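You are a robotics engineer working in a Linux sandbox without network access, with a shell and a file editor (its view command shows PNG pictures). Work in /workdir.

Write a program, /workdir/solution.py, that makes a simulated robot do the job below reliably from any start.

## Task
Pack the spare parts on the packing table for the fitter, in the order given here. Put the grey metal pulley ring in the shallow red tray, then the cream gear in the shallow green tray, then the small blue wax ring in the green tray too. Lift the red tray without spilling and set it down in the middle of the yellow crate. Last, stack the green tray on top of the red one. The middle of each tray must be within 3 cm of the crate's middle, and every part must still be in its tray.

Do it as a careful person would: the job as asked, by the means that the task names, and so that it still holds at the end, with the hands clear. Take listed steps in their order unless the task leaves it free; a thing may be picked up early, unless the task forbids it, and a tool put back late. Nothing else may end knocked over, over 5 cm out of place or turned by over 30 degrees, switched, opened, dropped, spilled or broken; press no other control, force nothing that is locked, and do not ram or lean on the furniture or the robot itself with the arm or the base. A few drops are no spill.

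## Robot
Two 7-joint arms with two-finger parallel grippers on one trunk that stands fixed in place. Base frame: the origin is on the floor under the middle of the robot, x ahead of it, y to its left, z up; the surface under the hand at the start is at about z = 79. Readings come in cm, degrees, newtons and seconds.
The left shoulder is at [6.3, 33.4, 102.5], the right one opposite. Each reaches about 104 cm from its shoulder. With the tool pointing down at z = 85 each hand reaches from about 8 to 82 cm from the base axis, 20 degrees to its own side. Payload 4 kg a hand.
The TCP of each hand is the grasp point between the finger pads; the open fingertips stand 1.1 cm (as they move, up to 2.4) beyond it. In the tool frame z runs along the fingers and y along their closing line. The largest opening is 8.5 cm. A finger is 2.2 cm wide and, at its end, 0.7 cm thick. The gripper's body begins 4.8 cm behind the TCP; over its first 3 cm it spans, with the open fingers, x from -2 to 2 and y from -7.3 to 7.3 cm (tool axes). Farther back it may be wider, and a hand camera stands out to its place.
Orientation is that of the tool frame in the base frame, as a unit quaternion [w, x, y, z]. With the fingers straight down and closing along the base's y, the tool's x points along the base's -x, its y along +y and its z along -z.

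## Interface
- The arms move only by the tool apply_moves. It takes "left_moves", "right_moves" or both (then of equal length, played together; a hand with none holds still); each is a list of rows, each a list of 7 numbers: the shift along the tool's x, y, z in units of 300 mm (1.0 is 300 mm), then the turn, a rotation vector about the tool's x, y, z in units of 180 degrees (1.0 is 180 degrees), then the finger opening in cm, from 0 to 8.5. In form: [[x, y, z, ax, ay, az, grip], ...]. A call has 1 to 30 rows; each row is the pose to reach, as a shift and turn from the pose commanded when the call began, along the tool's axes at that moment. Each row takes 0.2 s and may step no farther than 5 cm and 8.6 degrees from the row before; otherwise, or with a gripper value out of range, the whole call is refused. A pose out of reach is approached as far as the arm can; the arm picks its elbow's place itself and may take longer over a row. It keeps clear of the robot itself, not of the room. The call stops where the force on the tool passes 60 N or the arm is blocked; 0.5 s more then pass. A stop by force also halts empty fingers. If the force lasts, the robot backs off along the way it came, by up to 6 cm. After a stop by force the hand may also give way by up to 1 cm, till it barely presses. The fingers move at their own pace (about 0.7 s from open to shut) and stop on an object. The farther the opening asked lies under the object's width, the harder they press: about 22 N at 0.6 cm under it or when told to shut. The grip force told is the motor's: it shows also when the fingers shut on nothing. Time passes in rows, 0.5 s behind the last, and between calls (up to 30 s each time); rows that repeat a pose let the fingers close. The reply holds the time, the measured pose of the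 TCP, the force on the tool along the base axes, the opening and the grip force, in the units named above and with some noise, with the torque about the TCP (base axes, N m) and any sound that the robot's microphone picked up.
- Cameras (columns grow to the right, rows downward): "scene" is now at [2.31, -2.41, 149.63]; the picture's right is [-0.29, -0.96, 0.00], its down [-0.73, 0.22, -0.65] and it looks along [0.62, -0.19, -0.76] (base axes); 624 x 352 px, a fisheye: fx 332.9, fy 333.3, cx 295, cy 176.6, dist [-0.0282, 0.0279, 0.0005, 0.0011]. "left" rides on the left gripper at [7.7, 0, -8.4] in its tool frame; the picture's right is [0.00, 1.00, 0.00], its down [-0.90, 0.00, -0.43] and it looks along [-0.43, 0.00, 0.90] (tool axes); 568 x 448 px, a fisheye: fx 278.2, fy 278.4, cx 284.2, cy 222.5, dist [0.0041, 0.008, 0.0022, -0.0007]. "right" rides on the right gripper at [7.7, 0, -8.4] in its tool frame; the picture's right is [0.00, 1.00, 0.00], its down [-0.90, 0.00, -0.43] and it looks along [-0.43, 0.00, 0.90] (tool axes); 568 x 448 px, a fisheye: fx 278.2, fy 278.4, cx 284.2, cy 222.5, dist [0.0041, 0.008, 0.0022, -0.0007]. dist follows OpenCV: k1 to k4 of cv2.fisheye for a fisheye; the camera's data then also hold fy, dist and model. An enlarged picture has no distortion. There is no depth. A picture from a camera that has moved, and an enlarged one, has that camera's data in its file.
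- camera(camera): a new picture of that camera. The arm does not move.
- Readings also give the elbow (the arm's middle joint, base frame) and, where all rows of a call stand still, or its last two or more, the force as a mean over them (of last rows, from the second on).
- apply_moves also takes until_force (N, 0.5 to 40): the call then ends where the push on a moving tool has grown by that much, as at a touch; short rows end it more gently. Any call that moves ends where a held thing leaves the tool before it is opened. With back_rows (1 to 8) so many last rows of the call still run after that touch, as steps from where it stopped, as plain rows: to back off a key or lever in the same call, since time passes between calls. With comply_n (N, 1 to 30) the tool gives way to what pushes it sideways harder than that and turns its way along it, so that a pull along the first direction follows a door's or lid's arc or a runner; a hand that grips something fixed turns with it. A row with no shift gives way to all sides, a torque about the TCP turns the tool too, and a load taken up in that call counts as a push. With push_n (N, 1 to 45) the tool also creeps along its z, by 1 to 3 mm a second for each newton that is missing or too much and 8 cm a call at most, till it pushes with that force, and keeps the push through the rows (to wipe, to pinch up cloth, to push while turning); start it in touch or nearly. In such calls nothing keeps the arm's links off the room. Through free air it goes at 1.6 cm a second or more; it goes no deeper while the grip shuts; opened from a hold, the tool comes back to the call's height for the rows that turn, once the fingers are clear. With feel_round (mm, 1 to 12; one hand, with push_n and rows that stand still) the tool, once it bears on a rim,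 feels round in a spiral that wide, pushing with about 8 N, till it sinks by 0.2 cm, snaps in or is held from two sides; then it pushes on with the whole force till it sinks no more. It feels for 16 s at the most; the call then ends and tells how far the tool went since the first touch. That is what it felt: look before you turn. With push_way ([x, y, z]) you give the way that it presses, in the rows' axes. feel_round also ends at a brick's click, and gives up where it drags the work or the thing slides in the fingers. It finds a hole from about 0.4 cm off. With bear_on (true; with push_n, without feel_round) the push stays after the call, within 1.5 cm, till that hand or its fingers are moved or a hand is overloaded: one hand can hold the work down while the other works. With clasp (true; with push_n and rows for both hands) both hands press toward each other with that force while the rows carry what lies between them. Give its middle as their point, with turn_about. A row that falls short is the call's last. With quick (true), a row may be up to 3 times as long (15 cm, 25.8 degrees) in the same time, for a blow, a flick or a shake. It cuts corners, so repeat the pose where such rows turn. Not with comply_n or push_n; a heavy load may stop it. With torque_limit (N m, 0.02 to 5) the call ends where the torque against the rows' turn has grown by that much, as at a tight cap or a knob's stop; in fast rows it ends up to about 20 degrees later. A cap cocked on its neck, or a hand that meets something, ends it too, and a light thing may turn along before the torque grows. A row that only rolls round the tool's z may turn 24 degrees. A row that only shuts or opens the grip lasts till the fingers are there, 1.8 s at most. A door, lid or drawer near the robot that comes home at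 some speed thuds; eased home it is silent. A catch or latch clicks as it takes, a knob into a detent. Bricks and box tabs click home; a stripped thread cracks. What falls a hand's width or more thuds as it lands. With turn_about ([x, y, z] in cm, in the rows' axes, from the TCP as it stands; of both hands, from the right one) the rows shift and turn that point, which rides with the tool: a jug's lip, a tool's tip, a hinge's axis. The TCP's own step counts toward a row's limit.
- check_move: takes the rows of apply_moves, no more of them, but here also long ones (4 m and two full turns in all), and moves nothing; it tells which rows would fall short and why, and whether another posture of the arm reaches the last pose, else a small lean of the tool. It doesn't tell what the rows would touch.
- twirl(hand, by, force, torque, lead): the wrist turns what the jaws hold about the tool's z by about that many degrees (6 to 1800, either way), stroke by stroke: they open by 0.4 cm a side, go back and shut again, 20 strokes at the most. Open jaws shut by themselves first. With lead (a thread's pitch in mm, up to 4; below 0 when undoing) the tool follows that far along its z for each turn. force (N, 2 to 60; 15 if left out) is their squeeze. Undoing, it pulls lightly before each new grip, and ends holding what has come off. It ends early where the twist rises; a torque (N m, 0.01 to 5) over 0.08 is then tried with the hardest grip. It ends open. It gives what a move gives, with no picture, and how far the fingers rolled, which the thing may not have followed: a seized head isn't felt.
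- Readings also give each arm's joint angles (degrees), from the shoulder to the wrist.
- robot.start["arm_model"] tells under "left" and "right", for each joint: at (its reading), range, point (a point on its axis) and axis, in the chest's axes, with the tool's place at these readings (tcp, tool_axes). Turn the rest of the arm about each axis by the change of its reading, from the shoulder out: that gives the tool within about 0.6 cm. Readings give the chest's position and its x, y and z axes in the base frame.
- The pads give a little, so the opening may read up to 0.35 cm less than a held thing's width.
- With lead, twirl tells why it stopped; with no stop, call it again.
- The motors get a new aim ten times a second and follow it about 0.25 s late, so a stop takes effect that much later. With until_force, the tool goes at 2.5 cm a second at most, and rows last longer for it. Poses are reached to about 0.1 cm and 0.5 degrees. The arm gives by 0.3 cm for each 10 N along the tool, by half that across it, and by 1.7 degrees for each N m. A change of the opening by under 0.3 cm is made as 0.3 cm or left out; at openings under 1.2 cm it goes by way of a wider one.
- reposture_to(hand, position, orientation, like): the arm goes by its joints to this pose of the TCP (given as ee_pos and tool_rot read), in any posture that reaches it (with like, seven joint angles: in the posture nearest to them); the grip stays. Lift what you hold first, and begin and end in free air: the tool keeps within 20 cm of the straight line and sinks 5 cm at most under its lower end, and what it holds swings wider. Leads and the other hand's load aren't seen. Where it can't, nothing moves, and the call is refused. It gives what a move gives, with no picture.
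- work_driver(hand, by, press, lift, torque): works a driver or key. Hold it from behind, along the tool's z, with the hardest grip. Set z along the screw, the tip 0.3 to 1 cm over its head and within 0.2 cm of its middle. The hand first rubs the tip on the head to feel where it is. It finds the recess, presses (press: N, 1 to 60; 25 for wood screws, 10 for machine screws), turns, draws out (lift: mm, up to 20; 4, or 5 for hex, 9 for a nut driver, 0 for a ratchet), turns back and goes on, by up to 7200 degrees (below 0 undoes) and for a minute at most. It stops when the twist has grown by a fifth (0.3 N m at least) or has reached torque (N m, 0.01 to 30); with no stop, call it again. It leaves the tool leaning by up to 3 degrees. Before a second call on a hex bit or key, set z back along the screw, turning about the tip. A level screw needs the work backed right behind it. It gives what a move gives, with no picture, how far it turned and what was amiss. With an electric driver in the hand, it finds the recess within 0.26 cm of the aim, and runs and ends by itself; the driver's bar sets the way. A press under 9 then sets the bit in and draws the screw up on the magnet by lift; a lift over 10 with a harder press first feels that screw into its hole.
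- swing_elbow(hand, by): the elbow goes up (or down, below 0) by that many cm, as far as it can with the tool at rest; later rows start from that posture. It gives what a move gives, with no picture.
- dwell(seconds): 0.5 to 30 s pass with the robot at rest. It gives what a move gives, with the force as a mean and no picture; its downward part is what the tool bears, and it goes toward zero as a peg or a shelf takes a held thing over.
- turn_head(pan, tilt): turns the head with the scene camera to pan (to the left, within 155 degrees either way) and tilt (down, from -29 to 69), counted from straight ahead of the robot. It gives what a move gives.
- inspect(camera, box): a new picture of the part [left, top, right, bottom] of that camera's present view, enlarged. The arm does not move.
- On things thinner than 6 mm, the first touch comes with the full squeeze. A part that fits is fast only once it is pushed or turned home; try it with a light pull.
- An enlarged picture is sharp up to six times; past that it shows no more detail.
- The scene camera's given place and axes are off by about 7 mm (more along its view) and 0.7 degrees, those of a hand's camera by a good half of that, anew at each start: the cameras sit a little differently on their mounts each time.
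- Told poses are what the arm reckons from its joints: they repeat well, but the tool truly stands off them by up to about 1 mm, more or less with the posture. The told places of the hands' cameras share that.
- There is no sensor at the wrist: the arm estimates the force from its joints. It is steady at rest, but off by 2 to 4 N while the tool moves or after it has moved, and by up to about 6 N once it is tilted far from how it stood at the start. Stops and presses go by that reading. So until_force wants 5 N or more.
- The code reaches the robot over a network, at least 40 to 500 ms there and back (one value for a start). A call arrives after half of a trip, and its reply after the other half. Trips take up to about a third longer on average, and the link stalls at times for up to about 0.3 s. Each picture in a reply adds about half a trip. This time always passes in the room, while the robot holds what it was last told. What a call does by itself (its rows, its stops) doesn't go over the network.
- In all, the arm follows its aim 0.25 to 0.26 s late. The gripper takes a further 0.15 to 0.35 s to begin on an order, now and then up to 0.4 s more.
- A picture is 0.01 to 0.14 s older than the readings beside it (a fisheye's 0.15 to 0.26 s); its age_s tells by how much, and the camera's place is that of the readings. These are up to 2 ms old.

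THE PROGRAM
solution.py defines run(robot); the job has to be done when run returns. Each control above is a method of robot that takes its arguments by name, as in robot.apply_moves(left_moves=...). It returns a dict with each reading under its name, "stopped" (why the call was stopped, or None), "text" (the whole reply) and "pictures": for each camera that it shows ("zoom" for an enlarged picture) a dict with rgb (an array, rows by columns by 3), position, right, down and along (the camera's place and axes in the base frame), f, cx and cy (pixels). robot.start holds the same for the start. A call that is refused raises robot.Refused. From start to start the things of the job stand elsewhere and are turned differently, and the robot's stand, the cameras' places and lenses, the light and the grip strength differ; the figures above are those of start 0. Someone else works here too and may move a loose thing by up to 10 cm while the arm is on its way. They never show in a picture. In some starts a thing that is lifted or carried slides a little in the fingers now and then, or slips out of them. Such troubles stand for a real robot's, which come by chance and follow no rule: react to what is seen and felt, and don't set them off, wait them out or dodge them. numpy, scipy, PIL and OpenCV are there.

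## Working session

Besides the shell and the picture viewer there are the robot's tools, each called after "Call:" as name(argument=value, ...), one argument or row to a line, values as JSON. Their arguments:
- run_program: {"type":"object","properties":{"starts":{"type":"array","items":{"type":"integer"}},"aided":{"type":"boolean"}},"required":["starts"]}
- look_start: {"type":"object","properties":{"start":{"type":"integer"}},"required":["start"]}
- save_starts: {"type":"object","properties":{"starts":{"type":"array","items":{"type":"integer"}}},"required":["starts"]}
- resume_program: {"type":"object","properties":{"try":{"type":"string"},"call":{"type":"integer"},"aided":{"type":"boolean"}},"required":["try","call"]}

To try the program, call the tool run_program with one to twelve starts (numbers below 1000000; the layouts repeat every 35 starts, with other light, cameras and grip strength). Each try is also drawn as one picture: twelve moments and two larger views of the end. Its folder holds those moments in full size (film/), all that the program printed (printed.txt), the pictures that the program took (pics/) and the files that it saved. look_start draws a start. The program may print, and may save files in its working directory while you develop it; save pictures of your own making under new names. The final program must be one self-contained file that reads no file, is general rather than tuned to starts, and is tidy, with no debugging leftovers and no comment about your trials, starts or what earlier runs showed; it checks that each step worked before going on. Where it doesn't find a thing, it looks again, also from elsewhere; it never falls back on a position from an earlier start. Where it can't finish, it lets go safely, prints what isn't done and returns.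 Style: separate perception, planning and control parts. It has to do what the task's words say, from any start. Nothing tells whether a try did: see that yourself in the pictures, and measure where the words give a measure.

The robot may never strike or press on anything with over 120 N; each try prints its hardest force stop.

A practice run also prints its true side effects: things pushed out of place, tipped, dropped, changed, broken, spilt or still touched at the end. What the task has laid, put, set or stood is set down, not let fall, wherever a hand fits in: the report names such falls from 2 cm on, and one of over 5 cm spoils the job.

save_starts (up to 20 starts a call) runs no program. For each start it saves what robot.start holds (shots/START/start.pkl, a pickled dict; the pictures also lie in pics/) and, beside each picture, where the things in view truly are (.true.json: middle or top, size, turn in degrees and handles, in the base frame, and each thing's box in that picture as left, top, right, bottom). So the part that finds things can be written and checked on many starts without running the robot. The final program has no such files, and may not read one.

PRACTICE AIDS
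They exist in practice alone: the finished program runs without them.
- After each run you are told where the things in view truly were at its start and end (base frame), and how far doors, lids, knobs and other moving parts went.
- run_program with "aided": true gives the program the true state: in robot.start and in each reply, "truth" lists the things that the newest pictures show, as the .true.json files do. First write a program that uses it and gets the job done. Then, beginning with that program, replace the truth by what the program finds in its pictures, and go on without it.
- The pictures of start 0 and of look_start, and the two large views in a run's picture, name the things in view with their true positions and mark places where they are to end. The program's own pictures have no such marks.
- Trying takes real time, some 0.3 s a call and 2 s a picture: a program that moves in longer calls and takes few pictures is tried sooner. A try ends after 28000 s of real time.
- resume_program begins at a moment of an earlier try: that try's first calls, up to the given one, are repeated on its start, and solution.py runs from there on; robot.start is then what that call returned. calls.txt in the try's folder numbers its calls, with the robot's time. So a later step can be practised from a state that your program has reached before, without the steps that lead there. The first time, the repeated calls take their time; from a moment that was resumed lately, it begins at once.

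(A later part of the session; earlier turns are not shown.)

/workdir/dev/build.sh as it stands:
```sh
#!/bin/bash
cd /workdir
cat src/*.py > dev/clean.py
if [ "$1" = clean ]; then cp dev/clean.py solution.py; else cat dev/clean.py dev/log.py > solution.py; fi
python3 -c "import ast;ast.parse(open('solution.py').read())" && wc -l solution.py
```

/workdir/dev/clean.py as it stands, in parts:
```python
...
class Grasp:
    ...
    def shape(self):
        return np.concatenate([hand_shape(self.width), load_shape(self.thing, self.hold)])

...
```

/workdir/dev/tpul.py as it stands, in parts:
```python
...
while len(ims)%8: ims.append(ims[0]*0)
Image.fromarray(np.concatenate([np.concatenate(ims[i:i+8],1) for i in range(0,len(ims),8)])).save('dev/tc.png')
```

Call:
run_program(
  starts=[200,201,202,203,204,205,206,207,208,209,210,211],
)

```text
start 200: the program ran to its end; ended at 260 s after 151 calls; force stops 0; side effects: none; picture: runs/021_start200/film.png
truly, at the start (base frame, cm): bare pulley middle [90.9, 27.9, 80.0], turned 167.0 degrees; failed sample tray top [28.1, 47.1, 79.4], turned -90.0 degrees; nylon change gear middle [80.8, -32.4, 80.1], turned -83.0 degrees; passed sample tray top [58.4, -45.4, 79.4], turned -90.0 degrees; wax ring middle [35.3, -20.9, 79.8], turned -94.0 degrees; failed sample tray middle [28.1, 47.1, 80.7], turned -90.0 degrees; steamed yarn crate top [43.7, 5.9, 79.4], turned 91.0 degrees; passed sample tray middle [58.4, -45.4, 80.7], turned -90.0 degrees; cartridge fuse middle [70.8, 42.0, 79.5], turned -90.0 degrees; rust yarn ball middle [83.1, 53.9, 83.9]
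truly, at the end (base frame, cm): bare pulley middle [43.8, 5.6, 80.8], turned -40.0 degrees; failed sample tray top [43.8, 5.6, 79.8], turned -89.0 degrees; nylon change gear middle [43.6, 12.3, 84.4], turned -84.0 degrees; passed sample tray top [43.7, 5.9, 83.3], turned -89.0 degrees; wax ring middle [43.4, 7.0, 84.1], turned -126.0 degrees; failed sample tray middle [43.8, 5.6, 81.1], turned -89.0 degrees; steamed yarn crate top [43.7, 5.9, 79.4], turned 91.0 degrees; passed sample tray middle [43.7, 5.9, 84.6], turned -89.0 degrees

start 201: the program ran to its end; ended at 246 s after 142 calls; force stops 0; side effects: none; picture: runs/021_start201/film.png
truly, at the start (base frame, cm): bare pulley middle [65.1, 31.7, 80.0], turned 91.0 degrees; failed sample tray top [50.0, 41.2, 79.4], turned -90.0 degrees; nylon change gear middle [68.6, -43.1, 80.1], turned 145.0 degrees; passed sample tray top [55.1, -61.2, 79.4], turned -90.0 degrees; wax ring middle [35.7, -53.1, 79.8], turned -142.0 degrees; failed sample tray middle [50.0, 41.2, 80.7], turned -90.0 degrees; steamed yarn crate top [39.3, -19.2, 79.4], turned -99.0 degrees; passed sample tray middle [55.1, -61.2, 80.7], turned -90.0 degrees; cartridge fuse middle [68.0, 23.7, 79.5], turned -90.0 degrees; steamed yarn crate middle [39.3, -19.2, 84.0], turned -99.0 degrees; rust yarn ball middle [87.9, 8.5, 83.9]
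truly, at the end (base frame, cm): bare pulley middle [39.3, -19.3, 80.8], turned 97.0 degrees; failed sample tray top [39.2, -19.3, 79.8], turned -99.0 degrees; nylon change gear middle [38.7, -22.5, 84.4], turned 105.0 degrees; passed sample tray top [39.1, -19.3, 83.3], turned -99.0 degrees; wax ring middle [39.7, -15.5, 84.1], turned -151.0 degrees; failed sample tray middle [39.2, -19.3, 81.1], turned -99.0 degrees; steamed yarn crate top [39.3, -19.2, 79.4], turned -99.0 degrees; passed sample tray middle [39.1, -19.3, 84.6], turned -99.0 degrees; steamed yarn crate middle [39.3, -19.2, 84.0], turned -99.0 degrees

start 202: the program ran to its end; ended at 262 s after 140 calls; force stops 0; side effects: failed tray was dropped, not set down; failed sample tray was let fall 13 cm into its place; picture: runs/021_start202/film.png
truly, at the start (base frame, cm): bare pulley middle [90.2, 24.2, 80.0], turned 48.0 degrees; failed sample tray top [61.7, 54.6, 79.4], turned -90.0 degrees; nylon change gear middle [83.0, -36.5, 80.1], turned 115.0 degrees; passed sample tray top [60.3, -49.6, 79.4], turned -90.0 degrees; wax ring middle [34.4, -38.8, 79.8], turned -82.0 degrees; failed sample tray middle [61.7, 54.6, 80.7], turned -90.0 degrees; steamed yarn crate top [44.3, 5.7, 79.4], turned -177.0 degrees; passed sample tray middle [60.3, -49.6, 80.7], turned -90.0 degrees; steamed yarn crate middle [44.3, 5.7, 84.0], turned -177.0 degrees
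truly, at the end (base frame, cm): bare pulley middle [43.9, 25.0, 80.0], turned 134.0 degrees; failed sample tray top [55.8, 26.8, 80.5], turned 173.0 degrees; nylon change gear middle [60.3, -52.8, 80.5], turned 74.0 degrees; passed sample tray top [60.3, -49.6, 79.4], turned -90.0 degrees; wax ring middle [60.3, -45.6, 80.2], turned -112.0 degrees; failed sample tray middle [56.0, 26.8, 81.9], turned 173.0 degrees; steamed yarn crate top [43.7, 1.3, 79.4], turned 177.0 degrees; passed sample tray middle [60.3, -49.6, 80.7], turned -90.0 degrees
The gear: it slipped out of the fingers.
The red tray: it cannot be put in its place as it is held.
The red tray: it slipped out of the fingers.
Stopping (Impasse): the pulley ring is nowhere to be seen.
Not done: the pulley ring is not in its place at the red tray.
Not done: the red tray is not in its place at the yellow crate.
Not done: the green tray is not in its place at the red tray.

start 203: the program ran to its end; ended at 262 s after 152 calls; force stops 0; side effects: none; picture: runs/021_start203/film.png
truly, at the start (base frame, cm): bare pulley middle [75.5, 26.2, 80.0], turned 157.0 degrees; failed sample tray top [39.1, 54.5, 79.4], turned -90.0 degrees; nylon change gear middle [77.9, -37.1, 80.1], turned 6.0 degrees; passed sample tray top [57.1, -49.3, 79.4], turned -90.0 degrees; wax ring middle [33.0, -42.5, 79.8], turned 146.0 degrees; failed sample tray middle [39.1, 54.5, 80.7], turned -90.0 degrees; steamed yarn crate top [46.4, -5.9, 79.4], turned -18.0 degrees; passed sample tray middle [57.1, -49.3, 80.7], turned -90.0 degrees; cartridge fuse middle [63.0, 38.4, 79.5], turned -90.0 degrees; steamed yarn crate middle [46.4, -5.9, 84.0], turned -18.0 degrees
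truly, at the end (base frame, cm): bare pulley middle [46.4, -6.0, 80.8], turned 84.0 degrees; failed sample tray top [46.4, -5.8, 79.8], turned 162.0 degrees; nylon change gear middle [49.1, -6.7, 84.4], turned 48.0 degrees; passed sample tray top [46.4, -5.8, 83.3], turned -18.0 degrees; wax ring middle [42.6, -4.6, 84.1], turned -156.0 degrees; failed sample tray middle [46.4, -5.8, 81.1], turned 162.0 degrees; steamed yarn crate top [46.4, -5.9, 79.4], turned -18.0 degrees; passed sample tray middle [46.4, -5.8, 84.6], turned -18.0 degrees
The gear: it slipped out of the fingers.
The green tray: it slipped out of the fingers.

start 204: the program ran to its end; ended at 231 s after 131 calls; force stops 0; side effects: none; picture: runs/021_start204/film.png
truly, at the start (base frame, cm): bare pulley middle [74.4, 41.1, 80.0], turned 4.0 degrees; failed sample tray top [36.8, 37.4, 79.4], turned -90.0 degrees; nylon change gear middle [75.7, -45.0, 80.1], turned -8.0 degrees; passed sample tray top [33.6, -56.8, 79.4], turned -90.0 degrees; wax ring middle [46.7, -39.7, 79.8], turned 128.0 degrees; failed sample tray middle [36.8, 37.4, 80.7], turned -90.0 degrees; steamed yarn crate top [51.6, -8.6, 79.4], turned 21.0 degrees; passed sample tray middle [33.6, -56.8, 80.7], turned -90.0 degrees; steamed yarn crate middle [51.6, -8.6, 84.0], turned 21.0 degrees; rust yarn ball middle [87.9, 8.5, 83.9]; cartridge fuse middle [68.0, 33.3, 79.5], turned -90.0 degrees
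truly, at the end (base frame, cm): bare pulley middle [51.9, -8.8, 80.8], turned -66.0 degrees; failed sample tray top [51.8, -8.7, 79.8], turned -159.0 degrees; nylon change gear middle [49.1, -10.0, 84.4], turned 72.0 degrees; passed sample tray top [52.0, -8.9, 83.3], turned 20.0 degrees; wax ring middle [55.7, -7.4, 84.1], turned -170.0 degrees; failed sample tray middle [51.8, -8.7, 81.1], turned -159.0 degrees; steamed yarn crate top [51.6, -8.6, 79.4], turned 21.0 degrees; passed sample tray middle [52.0, -8.9, 84.6], turned 20.0 degrees

start 205: the program ran to its end; ended at 254 s after 151 calls; force stops 0; side effects: none; picture: runs/021_start205/film.png
truly, at the start (base frame, cm): bare pulley middle [70.7, 31.2, 80.0], turned 59.0 degrees; failed sample tray top [30.3, 62.0, 79.4], turned -90.0 degrees; nylon change gear middle [67.2, -17.4, 80.1], turned 179.0 degrees; passed sample tray top [44.4, -36.9, 79.4], turned -90.0 degrees; wax ring middle [30.3, -31.6, 79.8], turned 150.0 degrees; failed sample tray middle [30.3, 62.0, 80.7], turned -90.0 degrees; steamed yarn crate top [38.7, 24.1, 79.4], turned -108.0 degrees; passed sample tray middle [44.4, -36.9, 80.7], turned -90.0 degrees; steamed yarn crate middle [38.7, 24.1, 84.0], turned -108.0 degrees
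truly, at the end (base frame, cm): bare pulley middle [39.0, 24.1, 80.8], turned 84.0 degrees; failed sample tray top [38.9, 24.1, 79.8], turned -108.0 degrees; nylon change gear middle [38.0, 21.3, 84.4], turned 116.0 degrees; passed sample tray top [38.8, 24.2, 83.3], turned -108.0 degrees; wax ring middle [40.1, 28.1, 84.1], turned 72.0 degrees; failed sample tray middle [38.9, 24.1, 81.1], turned -108.0 degrees; steamed yarn crate top [38.7, 24.1, 79.4], turned -108.0 degrees; passed sample tray middle [38.8, 24.2, 84.6], turned -108.0 degrees; steamed yarn crate middle [38.7, 24.1, 84.0], turned -108.0 degrees; cartridge fuse middle [63.0, 46.6, 79.5], turned -90.0 degrees

start 206: the program ran to its end; ended at 308 s after 151 calls; force stops 0; side effects: none; picture: runs/021_start206/film.png
truly, at the start (base frame, cm): bare pulley middle [87.9, 35.1, 80.0], turned 168.0 degrees; failed sample tray top [38.0, 42.7, 79.4], turned -90.0 degrees; nylon change gear middle [39.6, -35.6, 80.1], turned 14.0 degrees; passed sample tray top [52.4, -36.3, 79.4], turned -90.0 degrees; wax ring middle [29.7, -32.2, 79.8], turned -149.0 degrees; failed sample tray middle [38.0, 42.7, 80.7], turned -90.0 degrees; steamed yarn crate top [49.6, 2.9, 79.4], turned 25.0 degrees; passed sample tray middle [52.4, -36.3, 80.7], turned -90.0 degrees; cartridge fuse middle [63.0, 48.1, 79.5], turned -90.0 degrees; steamed yarn crate middle [49.6, 2.9, 84.0], turned 25.0 degrees
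truly, at the end (base frame, cm): bare pulley middle [49.6, 2.8, 80.8], turned 59.0 degrees; failed sample tray top [49.5, 2.9, 79.8], turned -155.0 degrees; nylon change gear middle [52.4, 3.9, 84.4], turned 82.0 degrees; passed sample tray top [49.6, 2.8, 83.3], turned 25.0 degrees; wax ring middle [46.2, 1.2, 84.1], turned -124.0 degrees; failed sample tray middle [49.5, 2.9, 81.1], turned -155.0 degrees; steamed yarn crate top [49.6, 2.9, 79.4], turned 25.0 degrees; passed sample tray middle [49.6, 2.8, 84.6], turned 25.0 degrees; cartridge fuse middle [63.0, 48.1, 79.5], turned -90.0 degrees

start 207: the program ran to its end; ended at 245 s after 134 calls; force stops 0; side effects: none; picture: runs/021_start207/film.png
truly, at the start (base frame, cm): bare pulley middle [58.0, 16.1, 80.0], turned -74.0 degrees; failed sample tray top [36.8, 26.1, 79.4], turned -90.0 degrees; nylon change gear middle [74.2, -70.6, 80.1], turned 44.0 degrees; passed sample tray top [54.4, -52.0, 79.4], turned -90.0 degrees; wax ring middle [33.2, -47.6, 79.8], turned 87.0 degrees; failed sample tray middle [36.8, 26.1, 80.7], turned -90.0 degrees; steamed yarn crate top [50.7, -18.9, 79.4], turned 0.0 degrees; passed sample tray middle [54.4, -52.0, 80.7], turned -90.0 degrees; steamed yarn crate middle [50.7, -18.9, 84.0], turned 0.0 degrees; cartridge fuse middle [68.0, 19.3, 79.5], turned -90.0 degrees; rust yarn ball middle [87.9, 3.5, 83.9]; rust yarn ball middle [90.5, -15.1, 83.9]
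truly, at the end (base frame, cm): bare pulley middle [50.6, -19.1, 80.8], turned -149.0 degrees; failed sample tray top [50.6, -18.9, 79.8], turned 180.0 degrees; nylon change gear middle [53.6, -18.9, 84.4], turned 134.0 degrees; passed sample tray top [50.6, -19.0, 83.3], turned 0.0 degrees; wax ring middle [46.8, -19.0, 84.1], turned 162.0 degrees; failed sample tray middle [50.6, -18.9, 81.1], turned 180.0 degrees; steamed yarn crate top [50.7, -18.9, 79.4], turned 0.0 degrees; passed sample tray middle [50.6, -19.0, 84.6], turned 0.0 degrees

start 208: the program ran to its end; ended at 263 s after 149 calls; force stops 0; side effects: none; picture: runs/021_start208/film.png
truly, at the start (base frame, cm): bare pulley middle [66.6, 44.3, 80.0], turned 131.0 degrees; failed sample tray top [47.9, 69.0, 79.4], turned -90.0 degrees; nylon change gear middle [42.5, -11.0, 80.1], turned -4.0 degrees; passed sample tray top [40.3, -31.1, 79.4], turned -90.0 degrees; wax ring middle [25.3, -21.5, 79.8], turned 79.0 degrees; failed sample tray middle [47.9, 69.0, 80.7], turned -90.0 degrees; steamed yarn crate top [46.3, 16.4, 79.4], turned 23.0 degrees; passed sample tray middle [40.3, -31.1, 80.7], turned -90.0 degrees; steamed yarn crate middle [46.3, 16.4, 84.0], turned 23.0 degrees
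truly, at the end (base frame, cm): bare pulley middle [46.3, 16.4, 80.8], turned 109.0 degrees; failed sample tray top [46.2, 16.4, 79.8], turned -156.0 degrees; nylon change gear middle [43.6, 15.1, 84.4], turned 80.0 degrees; passed sample tray top [46.4, 16.4, 83.3], turned 24.0 degrees; wax ring middle [50.0, 18.0, 84.1], turned 88.0 degrees; failed sample tray middle [46.2, 16.4, 81.1], turned -156.0 degrees; steamed yarn crate top [46.3, 16.4, 79.4], turned 23.0 degrees; passed sample tray middle [46.4, 16.4, 84.6], turned 24.0 degrees; cartridge fuse middle [63.0, 54.9, 79.5], turned -90.0 degrees
The pulley ring: something has been moved.
The pulley ring: something has been moved.
The pulley ring: something has been moved.

start 209: the program ran to its end; ended at 244 s after 141 calls; force stops 0; side effects: none; picture: runs/021_start209/film.png
truly, at the start (base frame, cm): bare pulley middle [75.5, 29.7, 80.0], turned 90.0 degrees; failed sample tray top [36.7, 47.5, 79.4], turned -90.0 degrees; nylon change gear middle [75.9, -39.3, 80.1], turned 166.0 degrees; passed sample tray top [37.2, -43.4, 79.4], turned -90.0 degrees; wax ring middle [30.8, -18.1, 79.8], turned 167.0 degrees; failed sample tray middle [36.7, 47.5, 80.7], turned -90.0 degrees; steamed yarn crate top [53.8, 2.9, 79.4], turned 94.0 degrees; passed sample tray middle [37.2, -43.4, 80.7], turned -90.0 degrees; steamed yarn crate middle [53.8, 2.9, 84.0], turned 94.0 degrees; cartridge fuse middle [68.0, 35.4, 79.5], turned -90.0 degrees
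truly, at the end (base frame, cm): bare pulley middle [53.8, 2.9, 80.8], turned 127.0 degrees; failed sample tray top [53.8, 3.0, 79.8], turned -85.0 degrees; nylon change gear middle [53.9, 0.0, 84.4], turned 156.0 degrees; passed sample tray top [53.7, 3.1, 83.3], turned -85.0 degrees; wax ring middle [53.3, 7.0, 84.1], turned 141.0 degrees; failed sample tray middle [53.8, 3.0, 81.1], turned -85.0 degrees; steamed yarn crate top [53.8, 2.9, 79.4], turned 94.0 degrees; passed sample tray middle [53.7, 3.1, 84.6], turned -85.0 degrees

start 210: the program ran to its end; ended at 243 s after 149 calls; force stops 0; side effects: none; picture: runs/021_start210/film.png
truly, at the start (base frame, cm): bare pulley middle [63.2, 38.1, 80.0], turned -25.0 degrees; failed sample tray top [37.5, 33.0, 79.4], turned -90.0 degrees; nylon change gear middle [75.7, -44.0, 80.1], turned -37.0 degrees; passed sample tray top [37.9, -60.0, 79.4], turned -90.0 degrees; wax ring middle [31.0, -38.3, 79.8], turned -72.0 degrees; failed sample tray middle [37.5, 33.0, 80.7], turned -90.0 degrees; steamed yarn crate top [43.5, -9.2, 79.4], turned 56.0 degrees; passed sample tray middle [37.9, -60.0, 80.7], turned -90.0 degrees; steamed yarn crate middle [43.5, -9.2, 84.0], turned 56.0 degrees
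truly, at the end (base frame, cm): bare pulley middle [43.7, -9.5, 80.8], turned -59.0 degrees; failed sample tray top [43.5, -9.5, 79.8], turned -124.0 degrees; nylon change gear middle [45.0, -7.0, 84.4], turned -100.0 degrees; passed sample tray top [43.3, -9.4, 83.3], turned -124.0 degrees; wax ring middle [41.3, -12.8, 84.1], turned -136.0 degrees; failed sample tray middle [43.5, -9.5, 81.1], turned -124.0 degrees; steamed yarn crate top [43.5, -9.2, 79.4], turned 56.0 degrees; passed sample tray middle [43.3, -9.4, 84.6], turned -124.0 degrees
The pulley ring: something has been moved.

start 211: the program ran to its end; ended at 252 s after 127 calls; force stops 0; side effects: none; picture: runs/021_start211/film.png
truly, at the start (base frame, cm): bare pulley middle [51.8, 28.9, 80.0], turned -133.0 degrees; failed sample tray top [51.1, 53.0, 79.4], turned -90.0 degrees; nylon change gear middle [50.9, -37.0, 80.1], turned -152.0 degrees; passed sample tray top [57.2, -58.5, 79.4], turned -90.0 degrees; wax ring middle [58.3, -37.7, 79.8], turned 88.0 degrees; failed sample tray middle [51.1, 53.0, 80.7], turned -90.0 degrees; steamed yarn crate top [62.0, -6.0, 79.4], turned 167.0 degrees; passed sample tray middle [57.2, -58.5, 80.7], turned -90.0 degrees; steamed yarn crate middle [62.0, -6.0, 84.0], turned 167.0 degrees
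truly, at the end (base frame, cm): bare pulley middle [62.2, -6.5, 80.8], turned 154.0 degrees; failed sample tray top [62.3, -6.3, 79.8], turned 167.0 degrees; nylon change gear middle [59.4, -5.8, 84.4], turned -105.0 degrees; passed sample tray top [62.3, -6.4, 83.3], turned -13.0 degrees; wax ring middle [66.2, -7.3, 84.1], turned 135.0 degrees; failed sample tray middle [62.3, -6.3, 81.1], turned 167.0 degrees; steamed yarn crate top [62.0, -6.0, 79.4], turned 167.0 degrees; passed sample tray middle [62.3, -6.4, 84.6], turned -13.0 degrees
```

View /workdir/runs/021_start202/film.png

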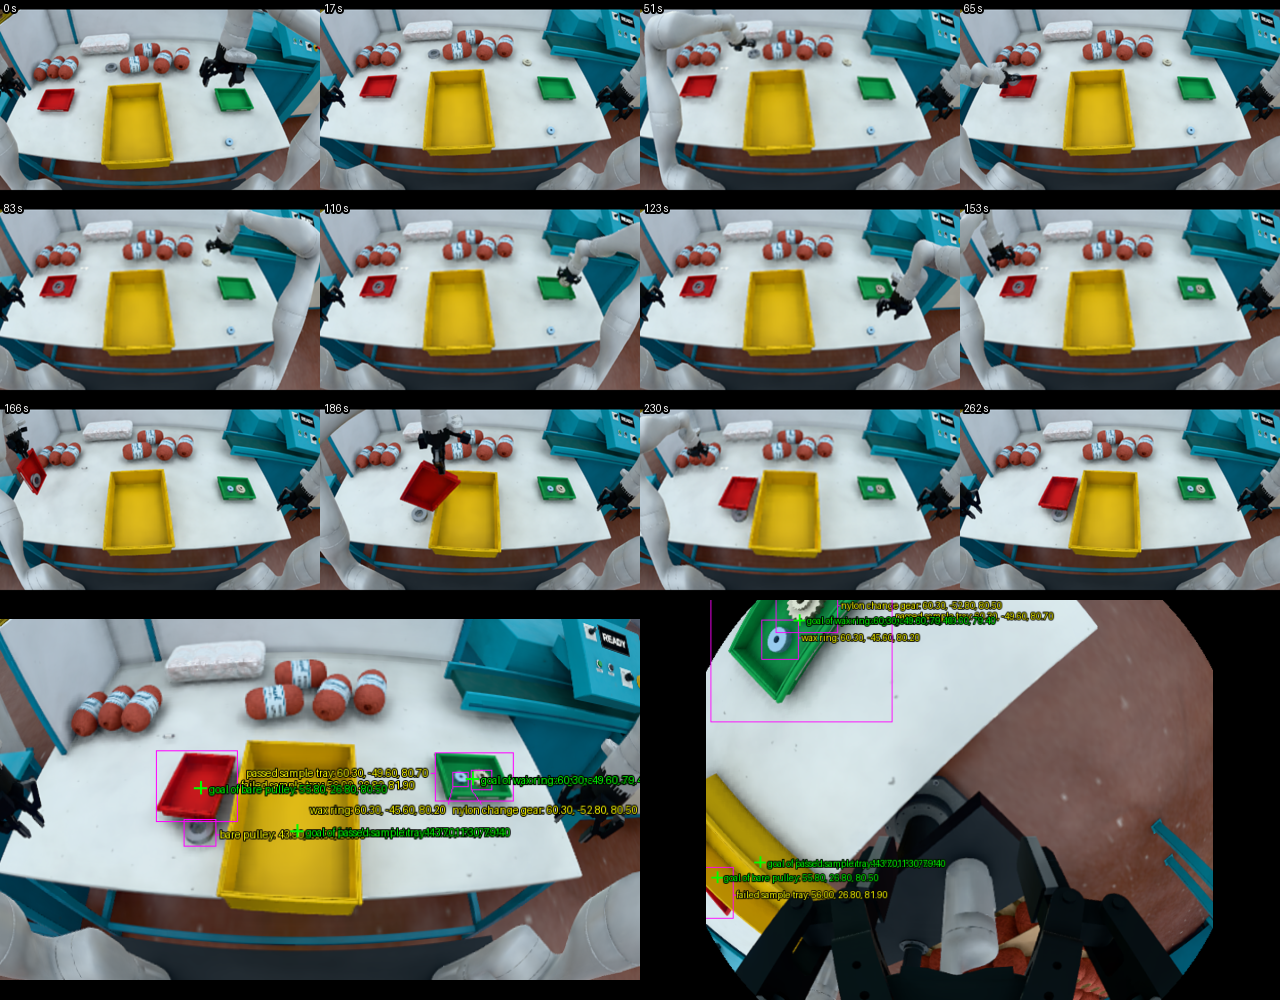

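```bash
cd /workdir; ls runs/021_start202 runs/021_start202/pics | head -80; cut -c1-260 runs/021_start202/calls.txt | tail -62
```

```text
runs/021_start202:
calls.txt
film
film.png
pics
printed.txt
solution.py

runs/021_start202/pics:
000_left.json
000_left.png
000_right.json
000_right.png
000_scene.json
000_scene.png
008_scene.json
008_scene.png
010_right.json
010_right.png
013_right.json
013_right.png
015_right.json
015_right.png
019_left.json
019_left.png
022_left.json
022_left.png
024_left.json
024_left.png
027_left.json
027_left.png
029_left.json
029_left.png
035_left.json
035_left.png
036_scene.json
036_scene.png
042_left.json
042_left.png
047_right.json
047_right.png
049_right.json
049_right.png
058_right.json
058_right.png
061_right.json
061_right.png
066_right.json
066_right.png
067_scene.json
067_scene.png
073_right.json
073_right.png
076_right.json
076_right.png
078_right.json
078_right.png
083_right.json
083_right.png
084_scene.json
084_scene.png
090_right.json
090_right.png
094_left.json
094_left.png
096_left.json
096_left.png
101_left.json
101_left.png
102_scene.json
102_scene.png
104_left.json
104_left.png
105_scene.json
105_scene.png
123_left.json
123_left.png
124_scene.json
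124_scene.png
134_left.json
79 162.7 s apply_moves
80 162.8 s camera
81 163.0 s camera
82 165.7 s apply_moves
83 165.8 s camera
84 166.1 s camera
85 169.1 s apply_moves
86 171.5 s apply_moves
87 173.3 s apply_moves
88 174.3 s apply_moves
89 175.3 s apply_moves
90 176.3 s apply_moves
91 177.2 s apply_moves
92 178.4 s apply_moves
93 179.4 s apply_moves
94 180.4 s apply_moves
95 181.4 s apply_moves
96 182.4 s apply_moves
97 183.4 s apply_moves
98 184.4 s apply_moves
99 185.4 s apply_moves
100 185.5 s camera
101 185.7 s camera
102 187.2 s apply_moves
103 188.2 s apply_moves
104 189.2 s apply_moves
105 190.2 s apply_moves
106 191.4 s apply_moves
107 192.2 s apply_moves
108 193.4 s apply_moves
109 197.8 s apply_moves
110 197.9 s camera
111 200.3 s apply_moves
112 200.3 s camera
113 205.0 s apply_moves
114 205.1 s camera
115 210.2 s apply_moves
116 210.3 s camera
117 212.8 s apply_moves
118 212.9 s camera
119 216.8 s apply_moves
120 216.8 s camera
121 220.9 s apply_moves
122 221.0 s camera
123 225.9 s apply_moves
124 226.0 s camera
125 230.2 s apply_moves
126 230.3 s camera
127 234.9 s apply_moves
128 239.5 s apply_moves
129 239.6 s camera
130 242.1 s apply_moves
131 242.2 s camera
132 246.0 s apply_moves
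133 246.1 s camera
134 250.1 s apply_moves
135 250.2 s camera
136 252.7 s apply_moves
137 252.7 s camera
138 256.9 s apply_moves
139 256.9 s camera
140 261.6 s apply_moves
```

```bash
cd /workdir; ls runs/021_start202/pics | grep png | tail -24 | tr '\n' ' '; sed -n 68,84p runs/021_start202/calls.txt; python3 - <<'E'
import cv2,numpy as np
d='runs/021_start202/pics/'
n=['096_left','101_left','102_scene','104_left','105_scene','123_left','124_scene','134_left']
ims=[]
for k in n:
    im=cv2.imread(d+k+'.png'); c=np.zeros((448,624,3),np.uint8); c[:im.shape[0],:im.shape[1]]=im
    cv2.putText(c,k,(5,20),0,0.7,(0,255,255),2); ims.append(c)
ims.append(np.zeros_like(ims[0]))
cv2.imwrite('dev/tc.png',np.vstack([np.hstack(ims[i:i+3]) for i in (0,3,6)]))
E
```

```text
090_right.png 094_left.png 096_left.png 101_left.png 102_scene.png 104_left.png 105_scene.png 123_left.png 124_scene.png 134_left.png 136_left.png 138_scene.png 140_left.png 142_left.png 145_left.png 147_left.png 149_left.png 152_left.png 155_right.png 157_right.png 160_right.png 162_right.png 164_right.png 166_right.png 68 140.0 s apply_moves
69 141.2 s apply_moves
70 145.0 s apply_moves
71 145.1 s camera
72 149.1 s apply_moves
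73 152.7 s apply_moves
74 152.8 s camera
75 155.8 s apply_moves
76 155.9 s camera
77 159.1 s apply_moves
78 160.3 s apply_moves
79 162.7 s apply_moves
80 162.8 s camera
81 163.0 s camera
82 165.7 s apply_moves
83 165.8 s camera
84 166.1 s camera
```

View /workdir/dev/tc.png

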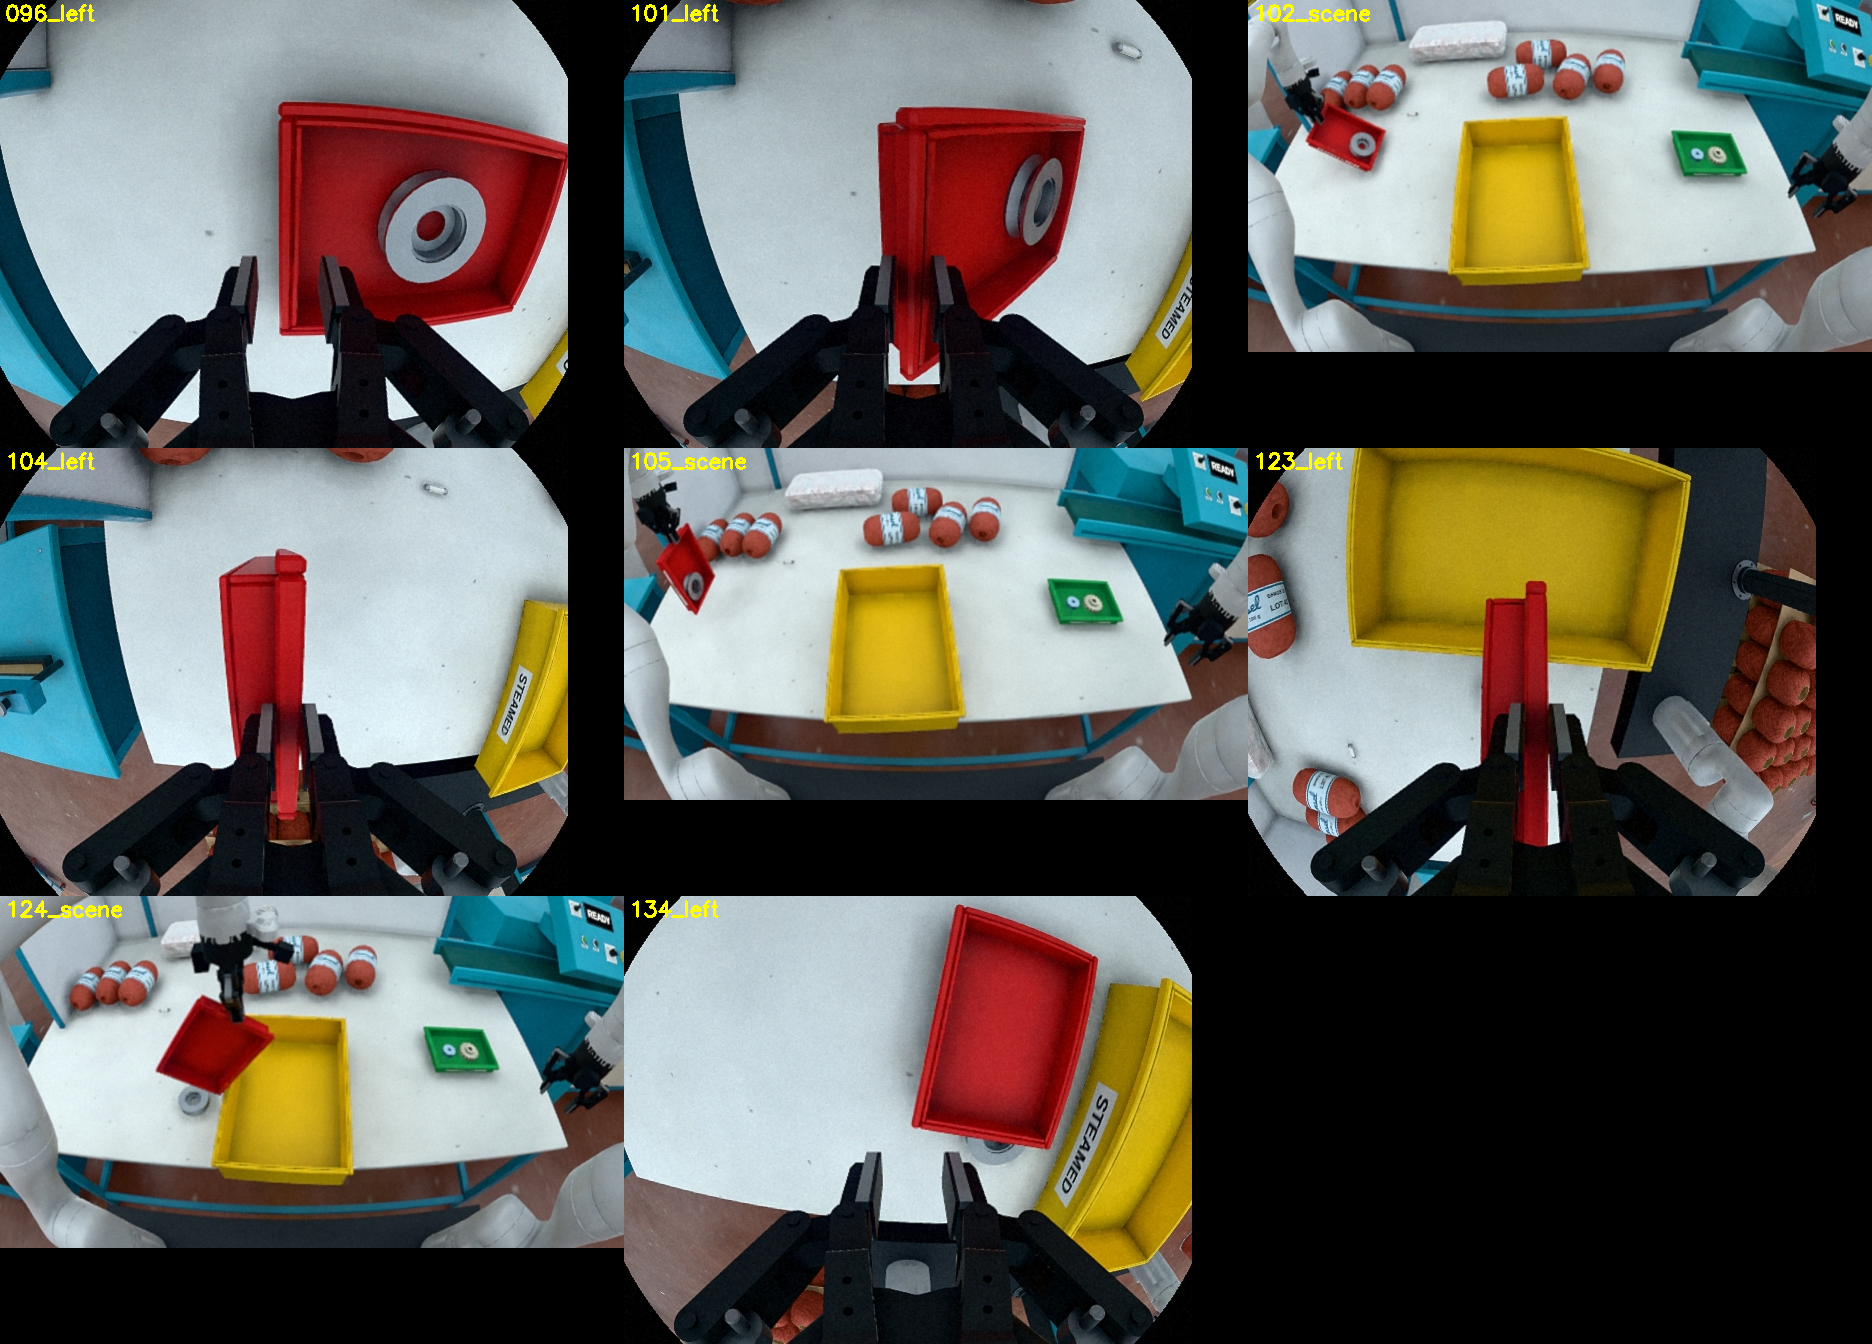

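```bash
cd /workdir; cp solution.py dev/clean_v1.py; cp -r src dev/src_v1; dev/build.sh; cat dev/log.py; grep -h "tilt [12][0-9]\|tipped" runs/01[2-9]*/dev.txt | grep HELD | head -0; grep -l "tipped\|HELD.*tilt [1-9][0-9]" runs/0*/dev.txt
```

```text
1542 solution.py


# ======================= development logging =======================
import time as _time, pickle as _pickle
np.set_printoptions(precision=2, suppress=True, linewidth=200)
_NAMES = {PULLEY: 'bare pulley', GEAR: 'nylon change gear', WAX: 'wax ring', RED: 'failed sample tray', GREEN: 'passed sample tray', CRATE: 'steamed yarn crate'}
_TRUE = {}
_print = print
_LOG = []
def log(*a):
    if not _LOG: _LOG.append(open('dev.txt', 'w'))
    _print(*a, file=_LOG[0], flush=True)
def print(*a):
    _print(*a); log('!!', *a)
_STATE = {'n': 0, 't': 0}


class _Spy:
    def __init__(self, robot):
        self._r, self.start, self.Refused = robot, robot.start, robot.Refused
        self._note(robot.start)

    def _note(self, rep):
        t = rep.get('truth') or []
        if isinstance(t, dict): t = t['things']
        _STATE['t'] = rep.get('time')
        for x in t:
            if 'centre' in x: _TRUE[x['name']] = x

    def __getattr__(self, name):
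        def call(**kw):
            _STATE['n'] += 1
            rep = getattr(self._r, name)(**kw)
            self._note(rep)
            if name in ('apply_moves', 'reposture_to'):
                h = kw.get('hand') or ('left' if 'left_moves' in kw else 'right')
                w, *a = rep[h + '_tool_rot']; P = Pose(rep[h + '_ee_pos'], Rotation.from_quat([*a, w]).as_matrix())
                extra = [l for l in rep['text'].split('\n') if not l.startswith(('left_', 'right_', 'chest', 'head', 'time', 'left joints allow', 'right joints allow', 'truth')) and 'as much as was asked' not in l]
                log('#%d t%.1f %s rows %d%s -> %s h%.0f tilt%.0f roll %.0f (model %.0f) w %.2f gf %.0f F %s %s %s' % (_STATE['n'], rep['time'], h[0].upper(), len(kw.get(h + '_moves', ())), ' G' if 'until_force' in kw else '', P.p, P.heading, P.tilt,
                      -SIDE[h] * rep[h + '_joint angles'][6], roll(h, P), rep[h + '_grip_width'], rep[h + '_grip_force'], rep[h + '_force'], 'STOP' if rep['stopped'] else '', [e[:300] for e in extra] or ''), 'q', np.round(rep[h + '_joint angles']).astype(int), _held(h, P))
            else:
                log('#%d %s %s' % (_STATE['n'], name, kw))
            return rep
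        return call


def _held(h, P):
    g = _STATE['job'].held if 'job' in _STATE else None
    t = g and g.hand == h and _TRUE.get(_NAMES[g.thing])
    return 'HELD %s tilt %s' % (P.local(t['centre']), t.get('tilt')) if t else ''


def _err(thing, pose):
    t = _TRUE.get(_NAMES[thing])
    if not t: return ''
    c = pose.place((0, 0, thing.height / 2))
    return 'ERR %s%s truetilt %s' % (c - t['centre'], ' yaw %.1f' % wrap(pose.heading - t['yaw'], 180) if thing in BOXES else '', t.get('tilt'))


def _patch():
    global calibrate, sight_box, best_match, sight_hold, plan_grasp, run
    spot, cal, sb, bm, fb, pg, run0 = World.spot, calibrate, sight_box, best_match, sight_hold, plan_grasp, run
    scores = []

    def bm2(*a):
        r = bm(*a); scores.append(round(r[1], 2)); return r

    def spot2(self, thing, view):
        scores.clear(); t = _time.process_time()
        ok = spot(self, thing, view)
        p = self.poses.get(thing)
        log('     spot %s by %s: %s %s cpu %.1f' % (thing.name, view.camera.name, '%s h%.1f tilt%.1f %s' % (p.p, p.heading, p.tilt, _err(thing, p)) if ok else 'NOT SEEN', scores or '', _time.process_time() - t))
        return ok

    def sb2(box, view, *a):
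        s = sb(box, view, *a)
        if s and (s.range < 55 or view.camera.name == 'scene'): log('       sight %s by %s score %.2f seen %s range %.0f %s' % (box.name, view.camera.name, s.score, s.seen, s.range, _err(box, s.pose)))
        return s

    def cal2(ss):
        t = _time.process_time(); r = cal(ss)
        log('     calibrate', 'OK' if r else 'FAILED', 'cpu %.1f' % (_time.process_time() - t))
        for c in {s.view.camera for s in ss}: log('       mount', c.name, c.mount)
        if r:
            for b, p in r.items(): log('       ', b.name, p.p, _err(b, p))
            log('       medians', [(s.view.camera.name[0], s.box.name[0], round(float(np.median(np.abs(outline_errors(s.box, r[s.box], s.view)[0]))), 2)) for s in ss])
        return r

    def fb2(box, tool, hold, views):
        r = fb(box, tool, hold, views)
        d = r.inverse() @ hold; P = tool @ r.inverse()
        log('     in hand %s: shift %s turn %s tilt %.1f %s scores %s' % (box.name, d.p, turn_vector(d.R), P.tilt, _err(box, P), [(round(float(Sighting(box, P, v).score), 2), Sighting(box, P, v).seen.tolist()) for v in views if len(v.outline(box))]))
        return r

    def pg2(world, thing, failed):
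        t = _time.process_time(); g = pg(world, thing, failed)
        if g:
            T = world.poses[thing] @ g.hold
            log('     plan %s: %s at %s h%.0f tilt%.0f open %.1f room %.1f clutter %d cpu %.1f' % (thing.name, g.hand, T.p, T.heading, T.tilt, g.opening, clearances(world, [T], hand_shape(g.opening), thing)[0], world.clutter.n, _time.process_time() - t))
        _pickle.dump(world.clutter.data, open('clutter.pkl', 'wb'))
        return g

    VIEWS = []
    vinit = View.__init__

    def vinit2(self, camera, picture, limbs, rim):
        vinit(self, camera, picture, limbs, rim)
        VIEWS.append(dict(n=_STATE['n'], camera=camera.name, position=list(picture['position']), mount=camera.mount.copy(), calibrated=camera.calibrated, cast=camera.cast, limbs=limbs, rim=rim, truth=dict(_TRUE)))
        _pickle.dump(VIEWS, open('views.pkl', 'wb'))
    View.__init__ = vinit2

    jinit = Job.__init__

    def jinit2(self, robot):
        jinit(self, robot); _STATE['job'] = self
    Job.__init__ = jinit2

    def run2(robot):
        run0(_Spy(robot))
        for n, t in _TRUE.items():
            if n in _NAMES.values(): log('END', n, t['centre'], t.get('yaw'), t.get('tilt'))
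    World.spot, calibrate, sight_box, best_match, sight_hold, plan_grasp, run = spot2, cal2, sb2, bm2, fb2, pg2, run2


_patch()
runs/011_start1/dev.txt
runs/014_start1/dev.txt
runs/014_start32/dev.txt
runs/016_start30/dev.txt
runs/017_start100/dev.txt
runs/018_start28/dev.txt
runs/018_start34/dev.txt
runs/019_start24/dev.txt
runs/019_start28/dev.txt
runs/019_start34/dev.txt
runs/020_start21/dev.txt
runs/020_start24/dev.txt
```

Call:
run_program(
  starts=[202],
  aided=true,
)

```text
start 202: the program ran to its end; ended at 246 s after 142 calls; force stops 0; side effects: none; picture: runs/022_start202/film.png
truly, at the start (base frame, cm): bare pulley middle [90.2, 24.2, 80.0], turned 48.0 degrees; failed sample tray top [61.7, 54.6, 79.4], turned -90.0 degrees; nylon change gear middle [83.0, -36.5, 80.1], turned 115.0 degrees; passed sample tray top [60.3, -49.6, 79.4], turned -90.0 degrees; wax ring middle [34.4, -38.8, 79.8], turned -82.0 degrees; failed sample tray middle [61.7, 54.6, 80.7], turned -90.0 degrees; steamed yarn crate top [44.3, 5.7, 79.4], turned -177.0 degrees; passed sample tray middle [60.3, -49.6, 80.7], turned -90.0 degrees; steamed yarn crate middle [44.3, 5.7, 84.0], turned -177.0 degrees
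truly, at the end (base frame, cm): bare pulley middle [44.2, 5.6, 80.8], turned 6.0 degrees; failed sample tray top [44.1, 5.6, 79.8], turned -176.0 degrees; nylon change gear middle [47.1, 5.8, 84.4], turned 179.0 degrees; passed sample tray top [44.1, 5.6, 83.3], turned 3.0 degrees; wax ring middle [40.1, 5.4, 84.1], turned -18.0 degrees; failed sample tray middle [44.1, 5.6, 81.1], turned -176.0 degrees; steamed yarn crate top [44.3, 5.7, 79.4], turned -177.0 degrees; passed sample tray middle [44.1, 5.6, 84.6], turned 3.0 degrees
```

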